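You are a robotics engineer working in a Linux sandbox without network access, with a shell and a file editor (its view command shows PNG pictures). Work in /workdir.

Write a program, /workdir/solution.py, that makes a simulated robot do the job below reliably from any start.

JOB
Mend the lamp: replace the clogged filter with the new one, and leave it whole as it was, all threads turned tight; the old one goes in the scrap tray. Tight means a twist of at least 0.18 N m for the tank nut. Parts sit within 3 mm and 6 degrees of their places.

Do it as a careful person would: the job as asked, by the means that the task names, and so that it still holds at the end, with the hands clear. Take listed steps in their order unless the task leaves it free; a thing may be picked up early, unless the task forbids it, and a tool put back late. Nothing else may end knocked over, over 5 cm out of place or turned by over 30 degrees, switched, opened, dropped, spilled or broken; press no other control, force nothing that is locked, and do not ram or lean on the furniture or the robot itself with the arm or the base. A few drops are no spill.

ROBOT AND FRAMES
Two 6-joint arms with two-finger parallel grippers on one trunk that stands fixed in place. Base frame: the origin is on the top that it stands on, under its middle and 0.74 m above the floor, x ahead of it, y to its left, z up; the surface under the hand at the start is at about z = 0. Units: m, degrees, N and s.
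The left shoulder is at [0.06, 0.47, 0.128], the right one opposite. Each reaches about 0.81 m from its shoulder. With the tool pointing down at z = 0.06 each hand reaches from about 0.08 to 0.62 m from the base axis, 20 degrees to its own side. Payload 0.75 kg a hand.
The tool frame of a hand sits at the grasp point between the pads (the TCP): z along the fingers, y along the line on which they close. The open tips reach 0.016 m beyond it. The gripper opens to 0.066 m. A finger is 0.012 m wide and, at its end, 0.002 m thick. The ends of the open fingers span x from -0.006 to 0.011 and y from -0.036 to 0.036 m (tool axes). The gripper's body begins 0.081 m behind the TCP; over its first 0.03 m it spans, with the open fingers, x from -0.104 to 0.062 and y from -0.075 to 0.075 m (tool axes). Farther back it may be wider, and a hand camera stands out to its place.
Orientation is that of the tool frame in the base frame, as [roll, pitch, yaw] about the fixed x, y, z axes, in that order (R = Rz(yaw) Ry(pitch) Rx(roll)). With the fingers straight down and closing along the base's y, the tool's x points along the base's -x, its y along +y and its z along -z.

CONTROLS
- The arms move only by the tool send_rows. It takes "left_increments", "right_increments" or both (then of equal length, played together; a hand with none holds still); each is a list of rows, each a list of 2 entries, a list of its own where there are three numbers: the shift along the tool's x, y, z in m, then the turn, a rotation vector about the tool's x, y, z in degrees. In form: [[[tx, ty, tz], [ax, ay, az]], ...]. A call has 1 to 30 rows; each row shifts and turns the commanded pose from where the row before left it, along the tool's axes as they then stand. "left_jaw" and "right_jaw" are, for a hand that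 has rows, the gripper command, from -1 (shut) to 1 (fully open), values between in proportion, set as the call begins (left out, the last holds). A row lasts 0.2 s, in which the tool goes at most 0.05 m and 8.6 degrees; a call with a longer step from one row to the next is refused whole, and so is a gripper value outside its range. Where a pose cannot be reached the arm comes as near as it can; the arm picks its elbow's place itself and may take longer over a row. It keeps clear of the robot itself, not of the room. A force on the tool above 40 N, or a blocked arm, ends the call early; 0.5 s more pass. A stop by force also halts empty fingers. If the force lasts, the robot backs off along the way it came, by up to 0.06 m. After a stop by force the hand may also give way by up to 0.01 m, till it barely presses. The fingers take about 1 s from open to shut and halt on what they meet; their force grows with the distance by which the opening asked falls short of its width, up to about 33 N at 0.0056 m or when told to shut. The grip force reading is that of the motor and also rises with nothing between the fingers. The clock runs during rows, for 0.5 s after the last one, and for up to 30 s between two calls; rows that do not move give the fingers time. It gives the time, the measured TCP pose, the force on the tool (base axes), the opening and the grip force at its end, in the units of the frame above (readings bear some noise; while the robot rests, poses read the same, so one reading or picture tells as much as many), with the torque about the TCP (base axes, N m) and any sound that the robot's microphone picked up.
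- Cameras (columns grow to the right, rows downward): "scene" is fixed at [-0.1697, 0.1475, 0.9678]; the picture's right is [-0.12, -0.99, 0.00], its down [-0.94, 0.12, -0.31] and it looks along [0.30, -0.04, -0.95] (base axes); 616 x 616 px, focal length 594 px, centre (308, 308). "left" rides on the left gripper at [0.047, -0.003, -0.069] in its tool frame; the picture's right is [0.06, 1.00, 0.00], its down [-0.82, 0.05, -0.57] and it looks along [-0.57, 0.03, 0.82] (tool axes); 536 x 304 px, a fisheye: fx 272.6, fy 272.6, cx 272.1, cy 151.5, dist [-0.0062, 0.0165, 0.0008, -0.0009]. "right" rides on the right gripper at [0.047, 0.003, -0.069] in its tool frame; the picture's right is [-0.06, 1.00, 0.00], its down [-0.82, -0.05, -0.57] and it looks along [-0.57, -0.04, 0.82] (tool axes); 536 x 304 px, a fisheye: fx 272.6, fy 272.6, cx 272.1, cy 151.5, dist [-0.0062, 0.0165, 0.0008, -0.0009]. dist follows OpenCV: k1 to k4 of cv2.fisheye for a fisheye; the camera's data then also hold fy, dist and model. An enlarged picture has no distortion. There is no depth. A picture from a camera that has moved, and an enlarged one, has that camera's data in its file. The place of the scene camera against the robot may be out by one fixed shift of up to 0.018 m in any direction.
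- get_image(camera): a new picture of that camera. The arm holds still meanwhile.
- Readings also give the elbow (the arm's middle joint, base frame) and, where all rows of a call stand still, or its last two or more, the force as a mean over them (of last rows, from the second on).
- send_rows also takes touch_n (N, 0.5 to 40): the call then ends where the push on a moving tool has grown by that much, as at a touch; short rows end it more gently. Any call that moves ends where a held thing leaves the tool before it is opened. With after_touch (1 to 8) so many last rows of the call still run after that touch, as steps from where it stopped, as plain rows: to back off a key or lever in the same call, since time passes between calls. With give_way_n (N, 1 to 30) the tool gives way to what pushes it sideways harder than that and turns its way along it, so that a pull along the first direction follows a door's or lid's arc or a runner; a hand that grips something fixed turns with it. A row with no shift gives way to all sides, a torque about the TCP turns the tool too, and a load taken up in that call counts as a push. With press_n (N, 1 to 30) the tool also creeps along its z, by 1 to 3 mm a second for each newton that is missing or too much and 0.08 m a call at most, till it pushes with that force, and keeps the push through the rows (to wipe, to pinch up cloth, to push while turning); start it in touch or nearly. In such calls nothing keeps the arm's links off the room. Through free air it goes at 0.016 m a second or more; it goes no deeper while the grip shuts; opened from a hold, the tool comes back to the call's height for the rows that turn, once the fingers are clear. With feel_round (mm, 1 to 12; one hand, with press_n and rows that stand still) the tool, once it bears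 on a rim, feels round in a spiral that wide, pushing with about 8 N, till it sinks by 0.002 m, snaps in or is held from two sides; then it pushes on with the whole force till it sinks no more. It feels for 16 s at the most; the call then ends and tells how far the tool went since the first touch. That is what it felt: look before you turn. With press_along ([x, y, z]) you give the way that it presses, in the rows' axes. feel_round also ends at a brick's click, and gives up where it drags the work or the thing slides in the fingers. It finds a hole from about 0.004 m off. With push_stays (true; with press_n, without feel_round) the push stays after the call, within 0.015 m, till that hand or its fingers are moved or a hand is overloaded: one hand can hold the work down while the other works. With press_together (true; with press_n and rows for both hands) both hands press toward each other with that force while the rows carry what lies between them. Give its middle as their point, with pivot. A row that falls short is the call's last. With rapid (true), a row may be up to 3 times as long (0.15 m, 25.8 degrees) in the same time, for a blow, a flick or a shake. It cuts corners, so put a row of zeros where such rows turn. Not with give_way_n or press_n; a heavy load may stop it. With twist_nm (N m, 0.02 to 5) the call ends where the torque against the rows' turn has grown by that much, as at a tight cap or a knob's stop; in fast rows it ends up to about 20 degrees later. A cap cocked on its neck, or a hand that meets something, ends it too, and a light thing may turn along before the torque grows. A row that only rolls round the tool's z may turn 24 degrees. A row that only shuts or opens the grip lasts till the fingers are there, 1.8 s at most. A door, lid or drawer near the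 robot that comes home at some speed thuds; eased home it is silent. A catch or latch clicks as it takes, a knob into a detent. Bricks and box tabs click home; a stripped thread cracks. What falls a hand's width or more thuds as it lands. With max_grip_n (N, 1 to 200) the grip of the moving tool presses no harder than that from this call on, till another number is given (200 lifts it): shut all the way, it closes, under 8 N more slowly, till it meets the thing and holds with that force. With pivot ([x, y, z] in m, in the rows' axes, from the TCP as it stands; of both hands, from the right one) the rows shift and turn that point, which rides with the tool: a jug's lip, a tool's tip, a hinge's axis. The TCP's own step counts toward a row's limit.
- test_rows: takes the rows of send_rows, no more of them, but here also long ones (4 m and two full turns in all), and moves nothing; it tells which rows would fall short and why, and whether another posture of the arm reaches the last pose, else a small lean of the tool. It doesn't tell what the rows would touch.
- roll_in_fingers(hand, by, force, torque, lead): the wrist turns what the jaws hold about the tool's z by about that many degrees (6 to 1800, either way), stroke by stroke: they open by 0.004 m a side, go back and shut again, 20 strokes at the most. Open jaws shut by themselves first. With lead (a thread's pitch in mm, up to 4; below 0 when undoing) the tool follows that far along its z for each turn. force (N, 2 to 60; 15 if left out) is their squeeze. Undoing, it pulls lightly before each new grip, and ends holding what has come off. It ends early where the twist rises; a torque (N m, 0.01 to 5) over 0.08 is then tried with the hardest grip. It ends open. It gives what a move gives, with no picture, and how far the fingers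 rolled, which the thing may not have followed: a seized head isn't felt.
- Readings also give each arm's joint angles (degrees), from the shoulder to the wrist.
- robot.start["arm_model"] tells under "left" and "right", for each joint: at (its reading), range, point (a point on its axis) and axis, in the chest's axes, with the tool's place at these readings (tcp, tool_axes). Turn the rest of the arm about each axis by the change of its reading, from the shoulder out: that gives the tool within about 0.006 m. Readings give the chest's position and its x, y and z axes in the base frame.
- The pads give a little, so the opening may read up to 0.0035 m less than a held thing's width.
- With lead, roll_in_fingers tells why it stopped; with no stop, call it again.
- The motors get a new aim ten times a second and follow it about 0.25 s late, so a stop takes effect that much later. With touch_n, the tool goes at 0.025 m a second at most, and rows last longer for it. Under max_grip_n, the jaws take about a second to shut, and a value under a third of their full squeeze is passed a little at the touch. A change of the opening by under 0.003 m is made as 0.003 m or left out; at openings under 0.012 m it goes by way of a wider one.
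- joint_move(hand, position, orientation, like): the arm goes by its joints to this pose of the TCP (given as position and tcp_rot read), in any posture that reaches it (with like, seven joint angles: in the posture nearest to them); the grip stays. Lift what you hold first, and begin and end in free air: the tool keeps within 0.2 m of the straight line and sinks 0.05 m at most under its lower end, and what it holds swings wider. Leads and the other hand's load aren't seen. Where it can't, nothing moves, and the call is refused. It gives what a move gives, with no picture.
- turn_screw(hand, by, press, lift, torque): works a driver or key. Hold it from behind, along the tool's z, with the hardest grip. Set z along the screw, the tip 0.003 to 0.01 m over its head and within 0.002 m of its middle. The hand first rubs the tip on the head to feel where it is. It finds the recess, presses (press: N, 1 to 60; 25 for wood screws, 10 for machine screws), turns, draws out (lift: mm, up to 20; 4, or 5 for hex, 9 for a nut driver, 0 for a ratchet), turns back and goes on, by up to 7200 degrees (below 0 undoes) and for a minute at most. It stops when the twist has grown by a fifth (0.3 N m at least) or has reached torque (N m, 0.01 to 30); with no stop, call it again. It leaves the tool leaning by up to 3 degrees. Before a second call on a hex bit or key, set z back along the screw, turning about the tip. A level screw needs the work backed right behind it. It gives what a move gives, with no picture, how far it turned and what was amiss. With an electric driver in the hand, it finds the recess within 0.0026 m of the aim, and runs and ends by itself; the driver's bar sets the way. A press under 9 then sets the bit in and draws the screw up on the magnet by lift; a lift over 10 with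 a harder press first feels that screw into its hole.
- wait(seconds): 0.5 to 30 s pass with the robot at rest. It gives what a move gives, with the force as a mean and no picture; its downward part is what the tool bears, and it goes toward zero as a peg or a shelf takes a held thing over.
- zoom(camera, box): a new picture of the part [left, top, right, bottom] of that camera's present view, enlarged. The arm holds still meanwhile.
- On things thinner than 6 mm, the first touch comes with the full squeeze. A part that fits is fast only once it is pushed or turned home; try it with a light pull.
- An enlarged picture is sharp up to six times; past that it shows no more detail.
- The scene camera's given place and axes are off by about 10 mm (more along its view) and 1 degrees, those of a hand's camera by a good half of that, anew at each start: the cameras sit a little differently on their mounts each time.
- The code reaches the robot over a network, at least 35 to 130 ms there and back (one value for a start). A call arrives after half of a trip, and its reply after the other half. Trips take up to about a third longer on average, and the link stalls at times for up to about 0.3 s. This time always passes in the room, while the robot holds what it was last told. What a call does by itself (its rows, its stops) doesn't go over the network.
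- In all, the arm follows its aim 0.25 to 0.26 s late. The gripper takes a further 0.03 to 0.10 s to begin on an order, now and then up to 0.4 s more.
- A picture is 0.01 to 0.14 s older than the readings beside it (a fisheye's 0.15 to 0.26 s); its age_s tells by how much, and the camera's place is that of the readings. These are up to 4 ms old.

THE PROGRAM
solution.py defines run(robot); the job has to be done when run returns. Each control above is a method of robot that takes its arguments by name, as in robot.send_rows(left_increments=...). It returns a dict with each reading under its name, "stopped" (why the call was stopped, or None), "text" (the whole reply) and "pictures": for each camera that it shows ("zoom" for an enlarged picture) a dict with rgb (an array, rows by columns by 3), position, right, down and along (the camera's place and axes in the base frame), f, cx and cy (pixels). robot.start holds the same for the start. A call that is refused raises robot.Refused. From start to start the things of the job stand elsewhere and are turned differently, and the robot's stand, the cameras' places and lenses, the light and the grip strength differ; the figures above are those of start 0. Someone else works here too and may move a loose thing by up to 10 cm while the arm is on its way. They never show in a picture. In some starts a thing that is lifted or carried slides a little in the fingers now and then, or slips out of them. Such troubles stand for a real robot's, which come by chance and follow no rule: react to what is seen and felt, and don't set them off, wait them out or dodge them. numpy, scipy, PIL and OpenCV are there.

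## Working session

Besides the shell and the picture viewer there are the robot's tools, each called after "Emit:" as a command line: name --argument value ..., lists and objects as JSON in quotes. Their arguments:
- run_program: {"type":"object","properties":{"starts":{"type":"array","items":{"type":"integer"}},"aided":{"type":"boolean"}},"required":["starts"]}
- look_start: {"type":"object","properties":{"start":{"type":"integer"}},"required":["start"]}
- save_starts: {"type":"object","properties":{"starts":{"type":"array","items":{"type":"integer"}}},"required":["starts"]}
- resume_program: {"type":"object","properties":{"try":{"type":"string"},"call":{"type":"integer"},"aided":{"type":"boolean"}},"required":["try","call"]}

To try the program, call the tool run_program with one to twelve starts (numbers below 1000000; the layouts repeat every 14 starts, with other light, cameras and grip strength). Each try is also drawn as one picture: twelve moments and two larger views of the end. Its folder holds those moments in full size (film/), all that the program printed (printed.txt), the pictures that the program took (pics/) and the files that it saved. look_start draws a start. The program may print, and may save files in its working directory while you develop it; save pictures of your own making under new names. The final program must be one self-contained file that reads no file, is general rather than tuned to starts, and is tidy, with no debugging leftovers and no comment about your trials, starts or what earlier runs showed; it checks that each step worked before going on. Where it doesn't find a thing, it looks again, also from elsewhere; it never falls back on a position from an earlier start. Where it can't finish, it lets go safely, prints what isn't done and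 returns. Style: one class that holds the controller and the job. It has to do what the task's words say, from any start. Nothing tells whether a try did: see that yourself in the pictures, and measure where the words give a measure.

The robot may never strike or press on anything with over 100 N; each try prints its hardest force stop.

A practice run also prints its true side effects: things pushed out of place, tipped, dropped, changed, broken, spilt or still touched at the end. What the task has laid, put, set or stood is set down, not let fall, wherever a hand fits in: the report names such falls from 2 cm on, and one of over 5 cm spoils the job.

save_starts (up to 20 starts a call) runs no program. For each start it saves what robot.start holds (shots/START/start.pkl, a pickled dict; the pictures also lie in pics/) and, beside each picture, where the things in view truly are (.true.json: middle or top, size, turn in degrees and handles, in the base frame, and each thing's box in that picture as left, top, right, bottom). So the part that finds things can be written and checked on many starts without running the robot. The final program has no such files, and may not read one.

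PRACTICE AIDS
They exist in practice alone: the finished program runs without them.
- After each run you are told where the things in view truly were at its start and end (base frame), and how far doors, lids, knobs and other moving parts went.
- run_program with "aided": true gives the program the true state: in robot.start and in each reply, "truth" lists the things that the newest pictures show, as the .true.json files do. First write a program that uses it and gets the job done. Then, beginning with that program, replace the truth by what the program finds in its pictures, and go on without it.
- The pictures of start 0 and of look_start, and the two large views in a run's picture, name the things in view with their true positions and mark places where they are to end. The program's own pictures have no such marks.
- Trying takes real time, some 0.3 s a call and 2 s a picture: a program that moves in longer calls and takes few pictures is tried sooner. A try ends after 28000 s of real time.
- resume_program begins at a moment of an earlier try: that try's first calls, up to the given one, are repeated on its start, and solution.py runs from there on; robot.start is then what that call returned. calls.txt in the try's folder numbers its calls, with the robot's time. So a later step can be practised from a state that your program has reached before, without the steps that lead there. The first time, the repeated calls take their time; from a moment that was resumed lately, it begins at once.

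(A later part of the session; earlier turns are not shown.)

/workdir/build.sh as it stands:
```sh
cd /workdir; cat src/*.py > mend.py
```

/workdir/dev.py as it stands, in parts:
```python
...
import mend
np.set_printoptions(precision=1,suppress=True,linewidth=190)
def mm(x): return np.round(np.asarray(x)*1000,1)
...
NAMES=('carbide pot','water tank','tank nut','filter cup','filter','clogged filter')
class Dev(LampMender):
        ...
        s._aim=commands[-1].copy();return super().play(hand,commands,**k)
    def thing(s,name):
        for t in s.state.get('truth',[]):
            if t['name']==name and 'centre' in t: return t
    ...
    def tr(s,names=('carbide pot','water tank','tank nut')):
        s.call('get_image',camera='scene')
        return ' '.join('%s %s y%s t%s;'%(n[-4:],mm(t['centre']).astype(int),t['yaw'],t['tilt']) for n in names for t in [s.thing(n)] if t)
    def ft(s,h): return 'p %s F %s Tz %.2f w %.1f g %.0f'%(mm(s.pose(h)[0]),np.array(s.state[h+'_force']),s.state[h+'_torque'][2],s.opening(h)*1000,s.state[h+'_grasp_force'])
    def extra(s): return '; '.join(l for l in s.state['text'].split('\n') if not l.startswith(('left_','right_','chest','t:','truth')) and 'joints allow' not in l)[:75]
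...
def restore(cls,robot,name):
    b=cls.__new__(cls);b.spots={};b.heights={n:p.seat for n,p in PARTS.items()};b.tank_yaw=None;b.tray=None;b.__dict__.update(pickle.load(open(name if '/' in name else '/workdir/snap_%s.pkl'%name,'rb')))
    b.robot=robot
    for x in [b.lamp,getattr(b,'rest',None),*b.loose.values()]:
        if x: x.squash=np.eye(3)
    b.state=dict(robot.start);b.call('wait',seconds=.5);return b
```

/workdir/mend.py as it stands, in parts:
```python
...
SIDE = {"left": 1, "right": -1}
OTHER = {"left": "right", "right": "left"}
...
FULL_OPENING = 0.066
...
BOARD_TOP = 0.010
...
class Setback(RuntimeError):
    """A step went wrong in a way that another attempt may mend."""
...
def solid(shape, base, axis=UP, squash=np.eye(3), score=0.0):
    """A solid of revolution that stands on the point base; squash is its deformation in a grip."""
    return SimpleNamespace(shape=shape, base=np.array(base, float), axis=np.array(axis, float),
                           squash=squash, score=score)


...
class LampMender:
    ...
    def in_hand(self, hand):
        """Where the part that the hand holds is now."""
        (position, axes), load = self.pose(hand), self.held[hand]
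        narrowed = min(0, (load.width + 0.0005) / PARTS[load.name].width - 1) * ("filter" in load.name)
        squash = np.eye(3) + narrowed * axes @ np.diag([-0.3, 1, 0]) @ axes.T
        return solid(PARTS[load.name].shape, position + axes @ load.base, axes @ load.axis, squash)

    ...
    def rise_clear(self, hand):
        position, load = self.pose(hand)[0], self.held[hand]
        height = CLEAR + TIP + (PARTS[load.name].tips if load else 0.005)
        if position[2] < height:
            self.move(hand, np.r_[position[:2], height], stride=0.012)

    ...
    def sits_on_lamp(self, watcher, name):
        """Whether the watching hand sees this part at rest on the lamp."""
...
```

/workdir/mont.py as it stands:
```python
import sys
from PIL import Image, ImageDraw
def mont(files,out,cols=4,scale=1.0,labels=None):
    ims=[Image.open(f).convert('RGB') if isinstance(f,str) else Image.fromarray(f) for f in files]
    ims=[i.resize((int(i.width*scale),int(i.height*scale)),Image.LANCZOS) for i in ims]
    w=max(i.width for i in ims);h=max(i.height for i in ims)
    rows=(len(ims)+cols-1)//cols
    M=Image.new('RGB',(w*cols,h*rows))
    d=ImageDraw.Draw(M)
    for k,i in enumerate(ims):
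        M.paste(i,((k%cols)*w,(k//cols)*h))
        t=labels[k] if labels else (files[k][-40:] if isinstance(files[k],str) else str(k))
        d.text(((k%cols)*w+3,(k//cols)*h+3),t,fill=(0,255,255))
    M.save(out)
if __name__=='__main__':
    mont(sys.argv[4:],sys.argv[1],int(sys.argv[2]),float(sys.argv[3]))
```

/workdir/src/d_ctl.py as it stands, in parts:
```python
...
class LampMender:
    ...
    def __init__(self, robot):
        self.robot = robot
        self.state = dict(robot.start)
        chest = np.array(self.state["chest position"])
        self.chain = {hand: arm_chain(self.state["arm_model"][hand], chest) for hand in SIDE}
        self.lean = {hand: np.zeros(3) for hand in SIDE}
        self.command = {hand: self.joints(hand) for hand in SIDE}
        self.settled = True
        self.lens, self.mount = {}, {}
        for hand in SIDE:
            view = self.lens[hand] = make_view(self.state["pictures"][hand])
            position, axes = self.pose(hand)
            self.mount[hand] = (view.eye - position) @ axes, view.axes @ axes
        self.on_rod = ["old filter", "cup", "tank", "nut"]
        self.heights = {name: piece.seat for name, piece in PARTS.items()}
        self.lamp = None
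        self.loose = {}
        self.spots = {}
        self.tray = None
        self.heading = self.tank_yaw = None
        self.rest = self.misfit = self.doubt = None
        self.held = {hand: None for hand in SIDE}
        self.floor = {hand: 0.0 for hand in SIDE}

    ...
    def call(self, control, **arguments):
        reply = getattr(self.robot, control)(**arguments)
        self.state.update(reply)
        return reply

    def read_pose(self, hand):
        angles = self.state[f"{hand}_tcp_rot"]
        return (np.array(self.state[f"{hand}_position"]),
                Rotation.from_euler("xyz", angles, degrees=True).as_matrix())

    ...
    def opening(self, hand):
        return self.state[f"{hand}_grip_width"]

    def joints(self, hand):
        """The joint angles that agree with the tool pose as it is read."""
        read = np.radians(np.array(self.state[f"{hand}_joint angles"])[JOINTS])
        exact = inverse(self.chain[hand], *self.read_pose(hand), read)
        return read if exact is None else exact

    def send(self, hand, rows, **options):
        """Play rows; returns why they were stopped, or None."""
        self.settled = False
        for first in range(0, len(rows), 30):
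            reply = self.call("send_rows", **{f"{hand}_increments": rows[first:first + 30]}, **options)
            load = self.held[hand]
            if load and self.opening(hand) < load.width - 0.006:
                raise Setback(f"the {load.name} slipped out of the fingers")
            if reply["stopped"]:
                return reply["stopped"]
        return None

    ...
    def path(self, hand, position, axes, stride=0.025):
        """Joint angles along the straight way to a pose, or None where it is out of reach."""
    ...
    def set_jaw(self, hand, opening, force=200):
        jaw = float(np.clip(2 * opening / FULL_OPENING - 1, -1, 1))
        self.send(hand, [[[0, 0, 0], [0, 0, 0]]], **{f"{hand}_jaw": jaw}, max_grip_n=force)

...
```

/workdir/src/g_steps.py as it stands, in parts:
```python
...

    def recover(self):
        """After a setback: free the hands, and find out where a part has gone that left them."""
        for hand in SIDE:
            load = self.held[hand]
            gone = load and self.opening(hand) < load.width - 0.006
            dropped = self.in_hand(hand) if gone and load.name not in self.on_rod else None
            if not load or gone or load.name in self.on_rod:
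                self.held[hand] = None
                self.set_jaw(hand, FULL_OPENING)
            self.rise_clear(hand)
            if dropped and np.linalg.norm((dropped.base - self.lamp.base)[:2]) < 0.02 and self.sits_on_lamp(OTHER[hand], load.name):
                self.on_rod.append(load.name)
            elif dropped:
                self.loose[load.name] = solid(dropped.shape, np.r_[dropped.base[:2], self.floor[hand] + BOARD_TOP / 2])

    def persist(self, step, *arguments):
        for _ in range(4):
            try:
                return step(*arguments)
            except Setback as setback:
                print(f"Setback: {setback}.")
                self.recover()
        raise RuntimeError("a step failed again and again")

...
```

View /workdir/m1.png

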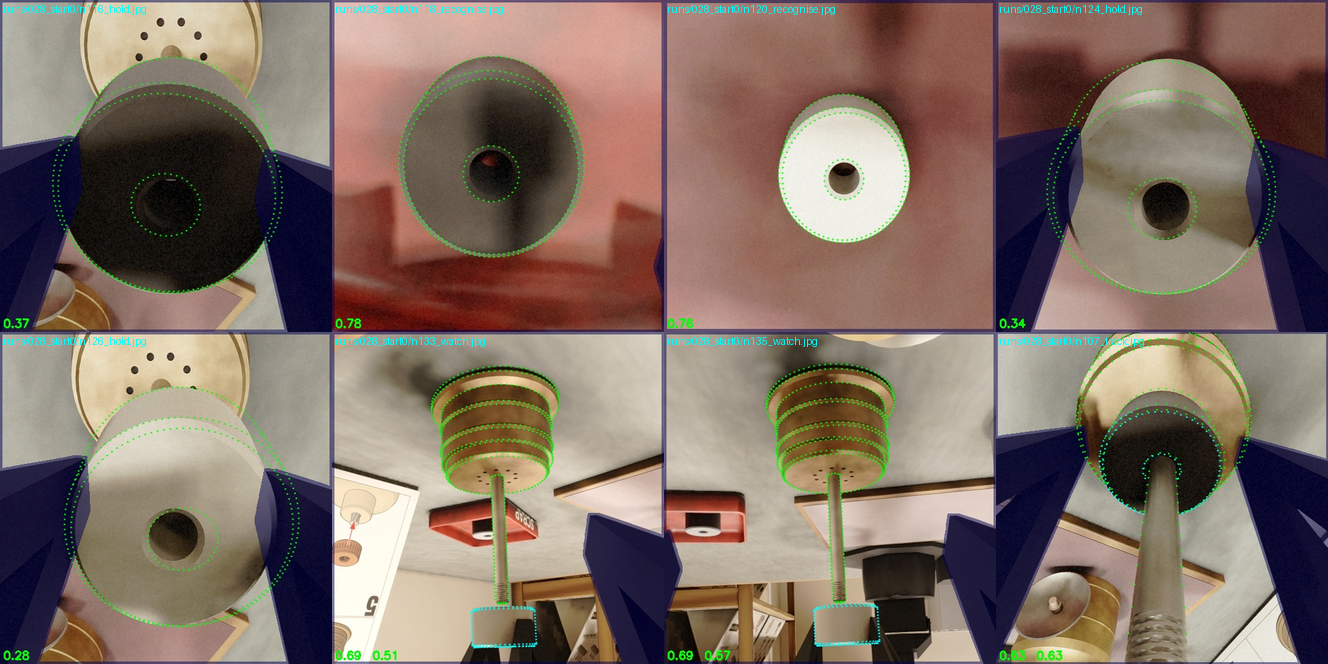

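```bash
cd /workdir && python3 - <<'E'
p='src/d_ctl.py';s=open(p).read()
s=s.replace('''            load = self.held[hand]
            if load and self.opening(hand) < load.width - 0.006:
                raise Setback(f"the {load.name} slipped out of the fingers")
''','')
s=s.replace('''        self.state.update(reply)
        return reply
''','''        self.state.update(reply)
        for hand, load in self.held.items():
            if load and self.opening(hand) < load.width - 0.006:
                self.dropped[load.name], self.held[hand] = (hand, self.in_hand(hand)), None
                raise Setback(f"the {load.name} slipped out of the fingers")
        return reply
''')
s=s.replace("        self.spots = {}\n","        self.dropped = {}\n        self.spots = {}\n")
open(p,'w').write(s)
p='src/g_steps.py';s=open(p).read()
i=s.index('    def recover');j=s.index('    def persist')
s=s[:i]+'''    def recover(self):
        """After a setback: free the hands, and find out where a part has gone that left them."""
        for hand in SIDE:
            self.command[hand] = self.joints(hand)
            if not self.held[hand] or self.held[hand].name in self.on_rod:
                self.held[hand] = None
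                self.set_jaw(hand, FULL_OPENING)
            self.rise_clear(hand)
        while self.dropped:
            name, (hand, body) = self.dropped.popitem()
            if name in self.on_rod:
                continue
            if np.linalg.norm((body.base - self.lamp.base)[:2]) < 0.025 and self.sits_on_lamp(OTHER[hand], name):
                self.on_rod.append(name)
            else:
                self.loose[name] = solid(body.shape, np.r_[body.base[:2], self.floor[hand] + BOARD_TOP / 2])

'''+s[j:]
open(p,'w').write(s)
p='dev.py';s=open(p).read()
s=s.replace("b.spots={};","b.spots={};b.dropped={};")
s=s.replace("""    def thing(s""","""    def recover(s):
        print(s.n,'RECOVER',s.state.get('stopped'),s.extra(),s.tr(NAMES) if 'truth' in s.robot.start and not any(s.held.values()) else '');super().recover()
    def thing(s""",1)
s+='''
def go(robot,b=None,fn=None):
    import traceback
    out=sys.stdout;log=open('log.txt','w')
    class Tee:
        line=''
        def write(t,x):
            log.write(x);t.line+=x
            if x.endswith('\\n'):
                if any(k in t.line for k in('Setback','ERROR','mended','Not done')): out.write(t.line[:200].rstrip()+'\\n')
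                t.line=''
        def flush(t): log.flush()
    sys.stdout=Tee()
    b=b or Dev(robot)
    try: (fn or b.mend)()
    except Exception as e:
        print('ERROR',b.n,repr(e),[f.name for f in traceback.extract_tb(e.__traceback__)][2:]);traceback.print_exc(file=log)
    pickle.dump(getattr(b,'nudges',[]),open('nudges.pkl','wb'));log.close();sys.stdout=out
'''
s=s.replace("set_printoptions(precision=1,suppress=True,linewidth=190)","set_printoptions(precision=1,suppress=True,linewidth=190)")
s=s.replace("'%s %s y%s t%s;'%(n[-4:],mm(t['centre']).astype(int),t['yaw'],t['tilt'])","'%s %d %d %d y%d t%s;'%(n[:3]+n[-1],*mm(t['centre']),t['yaw'],t['tilt'])")
open(p,'w').write(s)
E
sh build.sh
cat > solution.py <<'E'
import sys
sys.path.insert(0,'/workdir')
from dev import *
def run(robot):
    go(robot)
E
```

```text
(no output)
```

Emit:
run_program --starts '[0,1,11,13]' --aided true

```text
start 0: the program ran to its end; ended at 1164 s after 1123 calls; force stops 0; side effects: none; picture: runs/031_start0/film.png
truly, at the start (base frame, m): carbide pot middle [0.166, -0.025, 0.064], turned -160.0 degrees; filter middle [0.009, 0.206, 0.021], turned -47.0 degrees; water tank middle [0.164, -0.02, 0.079], turned -160.0 degrees; tank nut middle [0.166, -0.025, 0.125], turned -160.0 degrees; scrap tray top [0.317, 0.166, 0.004], turned -103.0 degrees; carbide lamp leaflet middle [0.424, -0.16, 0.133], turned -83.0 degrees; scrap tray middle [0.317, 0.166, 0.011], turned -103.0 degrees; carbide lamp parts board middle [0.134, -0.235, 0.005], turned -99.0 degrees; carbide lamp parts board middle [0.076, 0.23, 0.005], turned -83.0 degrees
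truly, at the end (base frame, m): carbide pot middle [0.17, -0.033, 0.064], turned -178.0 degrees; filter middle [0.17, -0.033, 0.059], turned -143.0 degrees; water tank middle [0.17, -0.028, 0.079], turned -178.0 degrees; tank nut middle [0.17, -0.033, 0.125], turned -49.0 degrees; clogged filter middle [0.314, 0.16, 0.015], turned -160.0 degrees; scrap tray top [0.317, 0.166, 0.004], turned -103.0 degrees; carbide lamp parts board middle [0.134, -0.235, 0.005], turned -99.0 degrees; carbide lamp parts board middle [0.076, 0.23, 0.005], turned -83.0 degrees; scrap tray middle [0.317, 0.166, 0.011], turned -103.0 degrees; carbide lamp leaflet middle [0.424, -0.16, 0.133], turned -83.0 degrees
Setback: the tank slipped out of the fingers.
Setback: the new filter is not seen to sit on the lamp.
Setback: the nut is not tight yet.
Setback: the nut is not tight yet.
The lamp is mended.

start 1: the program ran to its end; ended at 1016 s after 1025 calls; force stops 0; side effects: none; picture: runs/031_start1/film.png
truly, at the start (base frame, m): carbide pot middle [0.172, -0.031, 0.064], turned -85.0 degrees; filter middle [0.145, 0.126, 0.019], turned -49.0 degrees; water tank middle [0.166, -0.031, 0.079], turned -85.0 degrees; tank nut middle [0.172, -0.031, 0.125], turned -85.0 degrees; scrap tray top [0.321, 0.165, 0.004], turned -101.0 degrees; carbide lamp leaflet middle [0.394, -0.153, 0.133], turned -79.0 degrees; scrap tray middle [0.321, 0.165, 0.011], turned -101.0 degrees; carbide lamp parts board middle [0.099, 0.245, 0.005], turned -93.0 degrees; carbide lamp parts board middle [0.099, -0.254, 0.005], turned -101.0 degrees
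truly, at the end (base frame, m): carbide pot middle [0.171, -0.031, 0.064], turned -83.0 degrees; filter middle [0.171, -0.031, 0.059], turned -51.0 degrees; water tank middle [0.166, -0.032, 0.079], turned -83.0 degrees; tank nut middle [0.16, -0.348, 0.017], turned -9.0 degrees; clogged filter middle [0.317, 0.16, 0.015], turned -5.0 degrees; scrap tray top [0.321, 0.165, 0.004], turned -101.0 degrees; carbide lamp parts board middle [0.099, -0.254, 0.005], turned -101.0 degrees; carbide lamp parts board middle [0.099, 0.245, 0.005], turned -93.0 degrees; carbide lamp leaflet middle [0.394, -0.153, 0.133], turned -79.0 degrees; scrap tray middle [0.321, 0.165, 0.011], turned -101.0 degrees
Setback: the new filter is not to be seen from above.
Setback: the new filter is not seen to sit on the lamp.
Setback: the fingers missed the nut.
Setback: the fingers missed the nut.
Setback: the fingers missed the nut.
Setback: the fingers missed the nut.
ERROR 1025 RuntimeError('a step failed again and again') ['persist']

start 11: the program ran to its end; ended at 319 s after 313 calls; force stops 0; side effects: none; picture: runs/031_start11/film.png
truly, at the start (base frame, m): carbide pot middle [0.115, -0.058, 0.064], turned -102.0 degrees; filter middle [0.148, 0.139, 0.021], turned -145.0 degrees; water tank middle [0.11, -0.057, 0.079], turned -102.0 degrees; tank nut middle [0.115, -0.058, 0.125], turned -102.0 degrees; scrap tray top [0.349, 0.203, 0.004], turned -119.0 degrees; carbide lamp leaflet middle [0.488, -0.143, 0.133], turned -83.0 degrees; scrap tray middle [0.349, 0.203, 0.011], turned -119.0 degrees; carbide lamp parts board middle [0.196, -0.254, 0.005], turned -98.0 degrees; carbide lamp parts board middle [0.107, 0.21, 0.005], turned -89.0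 degrees
truly, at the end (base frame, m): carbide pot middle [0.115, -0.058, 0.064], turned -102.0 degrees; filter middle [0.148, 0.139, 0.021], turned -145.0 degrees; water tank middle [0.11, -0.057, 0.079], turned -102.0 degrees; tank nut middle [0.115, -0.058, 0.125], turned -102.0 degrees; scrap tray top [0.349, 0.203, 0.004], turned -119.0 degrees; carbide lamp parts board middle [0.107, 0.21, 0.005], turned -89.0 degrees; carbide lamp parts board middle [0.196, -0.254, 0.005], turned -98.0 degrees; scrap tray middle [0.349, 0.203, 0.011], turned -119.0 degrees; carbide lamp leaflet middle [0.488, -0.143, 0.133], turned -83.0 degrees
Setback: the new filter is not to be seen from above.
Setback: the new filter is not to be seen from above.
Setback: the new filter is not to be seen from above.
Setback: the new filter is not to be seen from above.
ERROR 313 RuntimeError('a step failed again and again') ['persist']

start 13: the program ran to its end; ended at 846 s after 890 calls; force stops 0; side effects: cb filter is still touched; picture: runs/031_start13/film.png
truly, at the start (base frame, m): carbide pot middle [0.103, 0.067, 0.064], turned -92.0 degrees; filter middle [0.036, 0.231, 0.021], turned -128.0 degrees; water tank middle [0.098, 0.067, 0.079], turned -92.0 degrees; tank nut middle [0.103, 0.067, 0.125], turned -92.0 degrees; scrap tray top [0.301, 0.179, 0.004], turned -90.0 degrees; scrap tray middle [0.301, 0.179, 0.011], turned -90.0 degrees; carbide lamp parts board middle [0.093, 0.249, 0.005], turned -88.0 degrees; carbide lamp leaflet middle [0.408, -0.151, 0.133], turned -85.0 degrees; carbide lamp parts board middle [0.119, -0.222, 0.005], turned -113.0 degrees
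truly, at the end (base frame, m): carbide pot middle [0.1, 0.067, 0.064], turned -89.0 degrees; filter middle [0.151, 0.098, 0.176], turned -98.0 degrees; filter cup middle [0.048, -0.22, 0.018], turned -118.0 degrees; water tank middle [0.146, 0.284, 0.049], turned -43.0 degrees; tank nut middle [0.163, -0.324, 0.017], turned -16.0 degrees; clogged filter middle [0.3, 0.179, 0.015], turned -119.0 degrees; scrap tray top [0.301, 0.179, 0.004], turned -90.0 degrees; carbide lamp parts board middle [0.119, -0.222, 0.005], turned -113.0 degrees; carbide lamp parts board middle [0.093, 0.249, 0.005], turned -88.0 degrees; scrap tray middle [0.301, 0.179, 0.011], turned -90.0 degrees; carbide lamp leaflet middle [0.408, -0.151, 0.133], turned -85.0 degrees
Setback: the new filter cannot be centred over the rod.
Setback: the new filter does not go down the rod.
Setback: the new filter cannot be centred over the rod.
Setback: the new filter cannot be centred over the rod.
ERROR 890 RuntimeError('a step failed again and again') ['persist']
```

```bash
cd /workdir; c(){ cut -c1-170 | sed 's/  */ /g; s/\[ /[/g'; }; echo S0; grep -A3 -B2 "slipped\|not seen to sit" runs/031_start0/log.txt | c; grep -B2 -A0 "tighten" runs/031_start0/log.txt | c | head -50; echo S1; grep -B3 -A1 -m1 "from above" runs/031_start1/log.txt | c;  grep -B2 -m1 "not seen to sit" runs/031_start1/log.txt | c; grep -B2 -A1 -m2 "missed" runs/031_start1/log.txt | c; echo S11; head -16 runs/031_start11/log.txt | c
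```

```text
S0
351 n70 W 0.61 0.46 lamp [0. -0.3 -0.2] [0.2 -0.2] seen [-0.2 -0.5 144.1] [0.1 0.2] [-0.1 -1.1 144. ] [0. 0.2] Fz -10
352 n71 hold r | 0.75 [160.2 -22.9 143.6] t[0.1 0.7] [-0. 0.2 0.1]
Setback: the tank slipped out of the fingers.
353 RECOVER stopped in row 6 (right hand): the held thing left the tool; the commanded pose is now the measured one stopped in row 6 (right hand): the held thing left the
364 n72 recognise r | 0.13 [90.6 -143.1 11.4] t[-1.4 1. ] 0.83
366 n73 recognise r | 0.32 [143.4 -90.2 5.8] t[0.4 5.1] 0.97
--
610 n146 W 0.70 0.57 lamp [0. 0. -0.1] [-0. 0.1] seen [0.2 0.6 47.7] [-0.7 0.7] [0.2 -0.4 48.1] [-0.6 0.5] Fz 8
614 n147 sits r | 0.68 [162. -29.3 -4.6] t[0.3 1.1] | 0.69 [162.1 -28.5 43.4] t[0.3 0.8] 48.04 0.24
Setback: the new filter is not seen to sit on the lamp.
614 RECOVER None 2.70 times; it has an f, cx and cy of its own cart 164 -28 64 y-157 t0; watk 77 -255 49 y168 t0; tant 160 -311 17 y-76 t0; filp 170 -179 18 y-157 t0; fil
618 DONE put the new filter on cart 164 -28 64 y-157 t0; watk 77 -255 49 y168 t0; tant 160 -311 17 y-76 t0; filp 170 -179 18 y-157 t0; filr 164 -29 59 y-121 t0; clor 314 
623 n148 recognise r | 0.76 [168.6 -173.1 8.8] t[-0. -0.1] 0.57
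974 stroke r p [161.4 -22.3 138. ] F [1.7 7.4 14.9] Tz 0.01 w 26.2 g 33 117.22 
985 stroke r p [161.8 -21.7 138.1] F [1.7 7.8 1.5] Tz -0.23 w 26.2 g 33 116.82 stopped in row 4 (
1006 tighten r p [162.1 -25.5 136.9] F [3. 5.5 13.3] Tz 0.06 w 26.5 g 33 0.04 8.0 
1007 tighten r p [161.3 -26.2 135.8] F [4.6 9. 14.2] Tz 0.25 w 26.5 g 33 0.24 16.0 
1008 tighten r p [160.9 -26.6 135.3] F [2.6 6.3 12.7] Tz 0.36 w 26.5 g 33 0.34 20.45 
1009 tighten r p [160.6 -26.7 135.2] F [1.5 1.8 11.1] Tz 0.34 w 26.2 g 33 0.32 22.45 
1010 tighten r p [160.3 -26.9 135. ] F [3.1 12.7 18.6] Tz 0.30 w 26.5 g 33 0.31 24.81 
1011 tighten r p [159.4 -27.1 134.4] F [2.6 10.9 18.2] Tz 0.15 w 26.0 g 33 0.16 27.5 
--
1022 n240 recognise r | 0.51 [162.5 -23.7 0.2] t[-0.1 0. ] 0.97
1044 stroke r p [163. -24.6 135.6] F [0.4 2.1 3.7] Tz -0.25 w 27.0 g 33 116.74 stopped in row 3 (
1066 tighten r p [162.9 -26.7 137.4] F [4.3 15.8 18.7] Tz -0.03 w 26.5 g 33 -0.03 8.0 
1067 tighten r p [165.2 -28.8 136.7] F [5. 8.9 16.6] Tz 0.10 w 26.2 g 33 0.1 16.0 
1068 tighten r p [164.8 -29.6 135.8] F [2.9 4. 14.7] Tz 0.26 w 26.2 g 33 0.25 24.0 
1069 tighten r p [164.5 -29.8 135.2] F [5.2 12.6 17.7] Tz 0.25 w 26.2 g 33 0.25 28.38 
1070 tighten r p [164.1 -29.9 134.9] F [3.6 6.8 15.5] Tz 0.37 w 26.5 g 33 0.37 32.56 
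1071 tighten r p [163.4 -30.3 134.6] F [2.7 5.5 14.8] Tz 0.23 w 26.2 g 34 0.22 34.56 
--
1080 n251 recognise r | 0.49 [165.8 -24. 0.4] t[-0.1 0. ] 0.97
1096 stroke r p [166.8 -24.5 135.5] F [-0.3 1. 1.2] Tz -0.18 w 26.7 g 33 117.06 stopped in row 3 (
1118 tighten r p [169.1 -28.3 138.3] F [4.7 7.5 16.6] Tz 0.42 w 26.5 g 33 0.41 8.0 
S1
62 n14 recognise l | 0.32 [309.2 -241.6 15.6] t[20.3 -9.7] 0.6
63 n15 recognise l | 0.25 [166.5 -74.3 24.4] t[-0. 0.3] 0.23
67 n16 recognise l | 0.74 [144.7 127. 5. ] t[-2.8 -29.6] 0.8
Setback: the new filter is not to be seen from above.
67 RECOVER None 5.76 times; it has an f, cx and cy of its own cart 172 -31 64 y-85 t0; watk 166 -31 79 y-85 t0; tant 172 -31 125 y-85 t0; filr 145 126 19 y-49 t32;
641 n149 W 0.67 0.54 lamp [0. -0.6 -0.3] [0. 0.1] seen [0.2 0.9 48.2] [-0.9 0.9] [0.2 0.3 48.5] [-0.7 0.3] Fz 9
645 n150 sits r | 0.69 [179.1 -28.3 5.7] t[2.4 -1.1] | 0.58 [181. -29.2 53.6] t[2.5 -1.4] 47.93 0.11
Setback: the new filter is not seen to sit on the lamp.
810 DONE put the tank back cart 171 -31 64 y-83 t0; watk 166 -32 79 y-83 t0; tant 160 -348 17 y-9 t0; filr 171 -31 59 y-51 t0; clor 317 160 15 y-5 t0;
816 n202 recognise r | 0.61 [156. -347.7 10.7] t[-0. -0.2] 1.0
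Setback: the fingers missed the nut.
862 RECOVER None cart 171 -31 64 y-83 t0; watk 166 -32 79 y-83 t0; tant 160 -348 17 y-9 t0; filr 171 -31 59 y-51 t0; clor 317 160 15 y-5 t0;
869 n217 recognise r | 0.61 [156.3 -347.8 11.2] t[-0.1 -0.3] 0.99
Setback: the fingers missed the nut.
915 RECOVER None cart 171 -31 64 y-83 t0; watk 166 -32 79 y-83 t0; tant 160 -348 17 y-9 t0; filr 171 -31 59 y-51 t0; clor 317 160 15 y-5 t0;
S11
28 n1 recognise l | 0.69 [120.2 -44.2 -11.5] t[0.2 -1.5] 1.0
32 n2 recognise r | 0.54 [132.4 -69.5 -9.2] t[0.3 1.3] 0.98
35 n3 recognise l | 0.52 [123. -49.8 1.3] t[-0.5 -0.8] 1.0
39 n4 recognise r | 0.45 [125.1 -64.3 -1.7] t[-1.7 0.7] 0.97
44 n5 recognise l | 0.76 [151.2 145. 9.4] t[0.5 -0.1] 0.49
47 n6 recognise l | 0.81 [154.1 145.3 10.5] t[-0. 0.1] 0.36
49 n7 recognise l | 0.82 [154. 145.3 10.6] t[-0. 0.1] 0.26
50 n8 recognise l | 0.27 [385.2 43.7 9.4] t[-2.3 26.9] 0.57
51 n9 recognise l | 0.28 [458.2 -0.5 1.9] t[32.6 2.9] 0.8
52 n10 recognise l | 0.22 [446.1 18.8 -5.5] t[-21.8 13.6] 0.72
56 n11 recognise l | 0.74 [151. 144.9 9.5] t[0.5 -0. ] 0.48
59 n12 recognise l | 0.80 [154.2 145.3 10.7] t[-0.1 0. ] 0.27
61 n13 recognise l | 0.83 [154.2 145.3 10.5] t[-0.1 0. ] 0.31
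62 n14 recognise l | 0.27 [369.4 38.4 26.7] t[28. -11.6] 0.55
63 n15 recognise l | 0.24 [447.6 9.8 21.4] t[0.7 1.9] 0.81
64 n16 recognise l | 0.28 [416.9 52.9 -2.2] t[0.7 -28.4] 0.75
```

```bash
cd /workdir && c(){ cut -c1-150 | sed 's/  */ /g; s/\[ /[/g'; }; grep -A24 -m1 "DONE lay" runs/031_start13/log.txt | c; grep -B9 -m1 "does not go" runs/031_start13/log.txt | c; d=runs/031_start1; python3 mont.py m1.png 4 0.6 $d/n203*jpg $d/n209*jpg $d/n216*jpg runs/031_start11/n007*jpg $(ls runs/031_start13/*watch.jpg | sed -n '27p;33p;40p') runs/031_start1/n150*jpg
```

```text
560 DONE lay the clogged filter in the scrap tray cart 101 66 64 y-88 t0; watk 146 284 49 y-43 t0; tant 163 -324 17 y-16 t0; filp 48 -220 18 y-118 t0;
567 n131 recognise l | 0.77 [37.6 224. 10. ] t[-0.2 0. ] 0.47
584 n136 hold l | 0.61 [35.2 227.3 35.6] t[3.1 -0.5] [-1.1 -0.5 2.1]
588 n137 recognise r | 0.74 [86.7 68.9 2.1] t[0.4 0.5] 1.0
592 n138 hold l | 0.63 [100.7 59.6 142.7] t[0.4 -0.5] [0.3 -1.7 -0.4]
593 n139 W 0.74 0.55 seen [-18.4 -21.7 142.3] [-0.4 -1.1] [-17.5 -18.3 142. ] [-0.3 -0.5] Fz -4
596 n140 W 0.75 0.45 seen [-6.5 0.1 142.6] [-1.3 -0.3] [-6.3 0.3 142.6] [-0.9 0.3] Fz 3
599 n141 W 0.76 0.42 seen [-6.6 1.8 141.8] [0.7 0.7] [-6. 1.5 141.8] [0.3 0.8] Fz 1
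602 n142 W 0.78 0.34 seen [-1.2 2.6 137.1] [1.5 -0.3] [-1.2 2.4 137.1] [1. -0.6] Fz -5
603 n143 W 0.78 0.35 seen [3. 1.1 136.9] [-0.8 0.5] [-0.3 -1.5 137.4] [0.4 -0.1] Fz -5
606 n144 W 0.78 0.40 seen [6.4 -3.3 135.4] [0.5 0.2] [4.8 -4.9 135.6] [0.3 0.1] Fz 5
609 n145 W 0.78 0.44 seen [6.9 -1.8 137.1] [0.2 0.1] [6.3 -2. 137.2] [0.1 0.4] Fz 2
612 n146 W 0.78 0.45 seen [2.3 -2.1 135. ] [-1.4 0.9] [2.2 -1.8 135. ] [-0.9 0.5] Fz 2
615 n147 W 0.78 0.52 seen [0.1 1.3 134.8] [-0.5 0.3] [0.1 1.2 134.8] [-0.5 -0.1] Fz -1
620 n148 recognise r | 0.78 [106.3 70.1 2. ] t[-1. 0.5] 0.97
621 n149 W 0.80 0.56 seen [-5.5 -0.2 133.8] [-0.2 0.7] [-3.1 -7.9 135.3] [-0.3 0.4] Fz -0
624 n150 W 0.80 0.54 seen [2.1 0.6 133.9] [-0.5 0.4] [1.7 0.8 133.8] [-0.3 -0.1] Fz 2
627 n151 W 0.80 0.55 seen [-1.9 -0.1 133.8] [0.1 0.6] [-1.3 -0.1 133.8] [0.2 0.1] Fz -1
630 n152 W 0.80 0.54 seen [-0.1 0.8 133.8] [-0.2 0.5] [-0.3 0.7 133.8] [-0. 0.2] Fz 3
633 n153 W 0.80 0.55 seen [-0. 0.5 133.8] [-0.2 0.6] [-0. 0.5 133.8] [-0.1 0.4] Fz 0
638 n154 recognise r | 0.76 [87.1 68.9 1.9] t[0.4 0.6] 0.98
639 n155 W 0.78 0.46 seen [-3. 1.5 134.2] [-0.4 0.6] [-1.4 5. 133.5] [-0.2 0.7] Fz 0
642 n156 W 0.79 0.35 seen [-1. 3.6 131.1] [3.2 0.8] [-0.9 3.3 131.1] [1.5 -1.2] Fz -4
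645 n157 W 0.78 0.40 seen [-3.1 1.6 132.2] [2. 0.5] [-2.5 1.6 132.2] [1. -1.1] Fz -3
648 n158 W 0.78 0.40 seen [5.4 -1.8 132.9] [2.2 -1.9] [4.3 -2.3 133. ] [1.5 -1.3] Fz 0
711 n179 W 0.72 0.51 seen [-0.2 0.6 134.3] [0.2 -0.9] [0.1 -0.5 134.5] [0.2 -0.8] Fz -1
714 n180 W 0.73 0.49 lamp [-0.4 -0.1 -0.1] [0.1 0. ] seen [1.1 -1.1 128.4] [0.2 0.7] [1.4 -2.2 128.5] [-0. 0.8] Fz 2
717 n181 W 0.73 0.44 lamp [-0.4 -0.3 0. ] [0. 0.] seen [0.4 1.7 119.5] [-6.8 -3.4] [0.6 0.4 119.7] [-4.4 -1.2] Fz 2
720 n182 W 0.73 0.48 lamp [-0.3 -0.2 -0.1] [0. -0.] seen [0. 2.9 101. ] [-0.4 -1.5] [0.4 1.1 101.4] [-0.3 -0.7] Fz 4
723 n183 W 0.73 0.45 lamp [-0.3 -0.2 -0.1] [0.1 0. ] seen [0.8 -0.8 82.8] [-0.9 -0.7] [0.5 0.5 82.4] [-0.6 -0.4] Fz 5
726 n184 W 0.70 0.44 lamp [-0.3 -0.3 0. ] [0.1 -0. ] seen [0.8 -1.2 63. ] [-0.9 -0.2] [0.5 0. 62.5] [-0.6 -0.4] Fz 5
729 n185 W 0.69 0.43 lamp [-0.3 -0.4 0.1] [0.1 -0. ] seen [0.3 0.6 52.8] [0. 0.5] [0.5 -0. 53.1] [0.2 0.4] Fz 21
732 n186 W 0.69 0.42 lamp [-0.2 -0.6 0.1] [0.1 -0. ] seen [0.4 0.1 52.6] [0.5 0.6] [0.5 -0.2 52.7] [0.2 0.6] Fz 29
735 n187 W 0.69 0.39 lamp [-0.2 -0.6 0.1] [0.1 -0. ] seen [0.4 0.2 51.8] [-0.8 0.2] [0.5 -0.3 52.1] [-0.4 0.5] Fz 31
Setback: the new filter does not go down the rod.
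```

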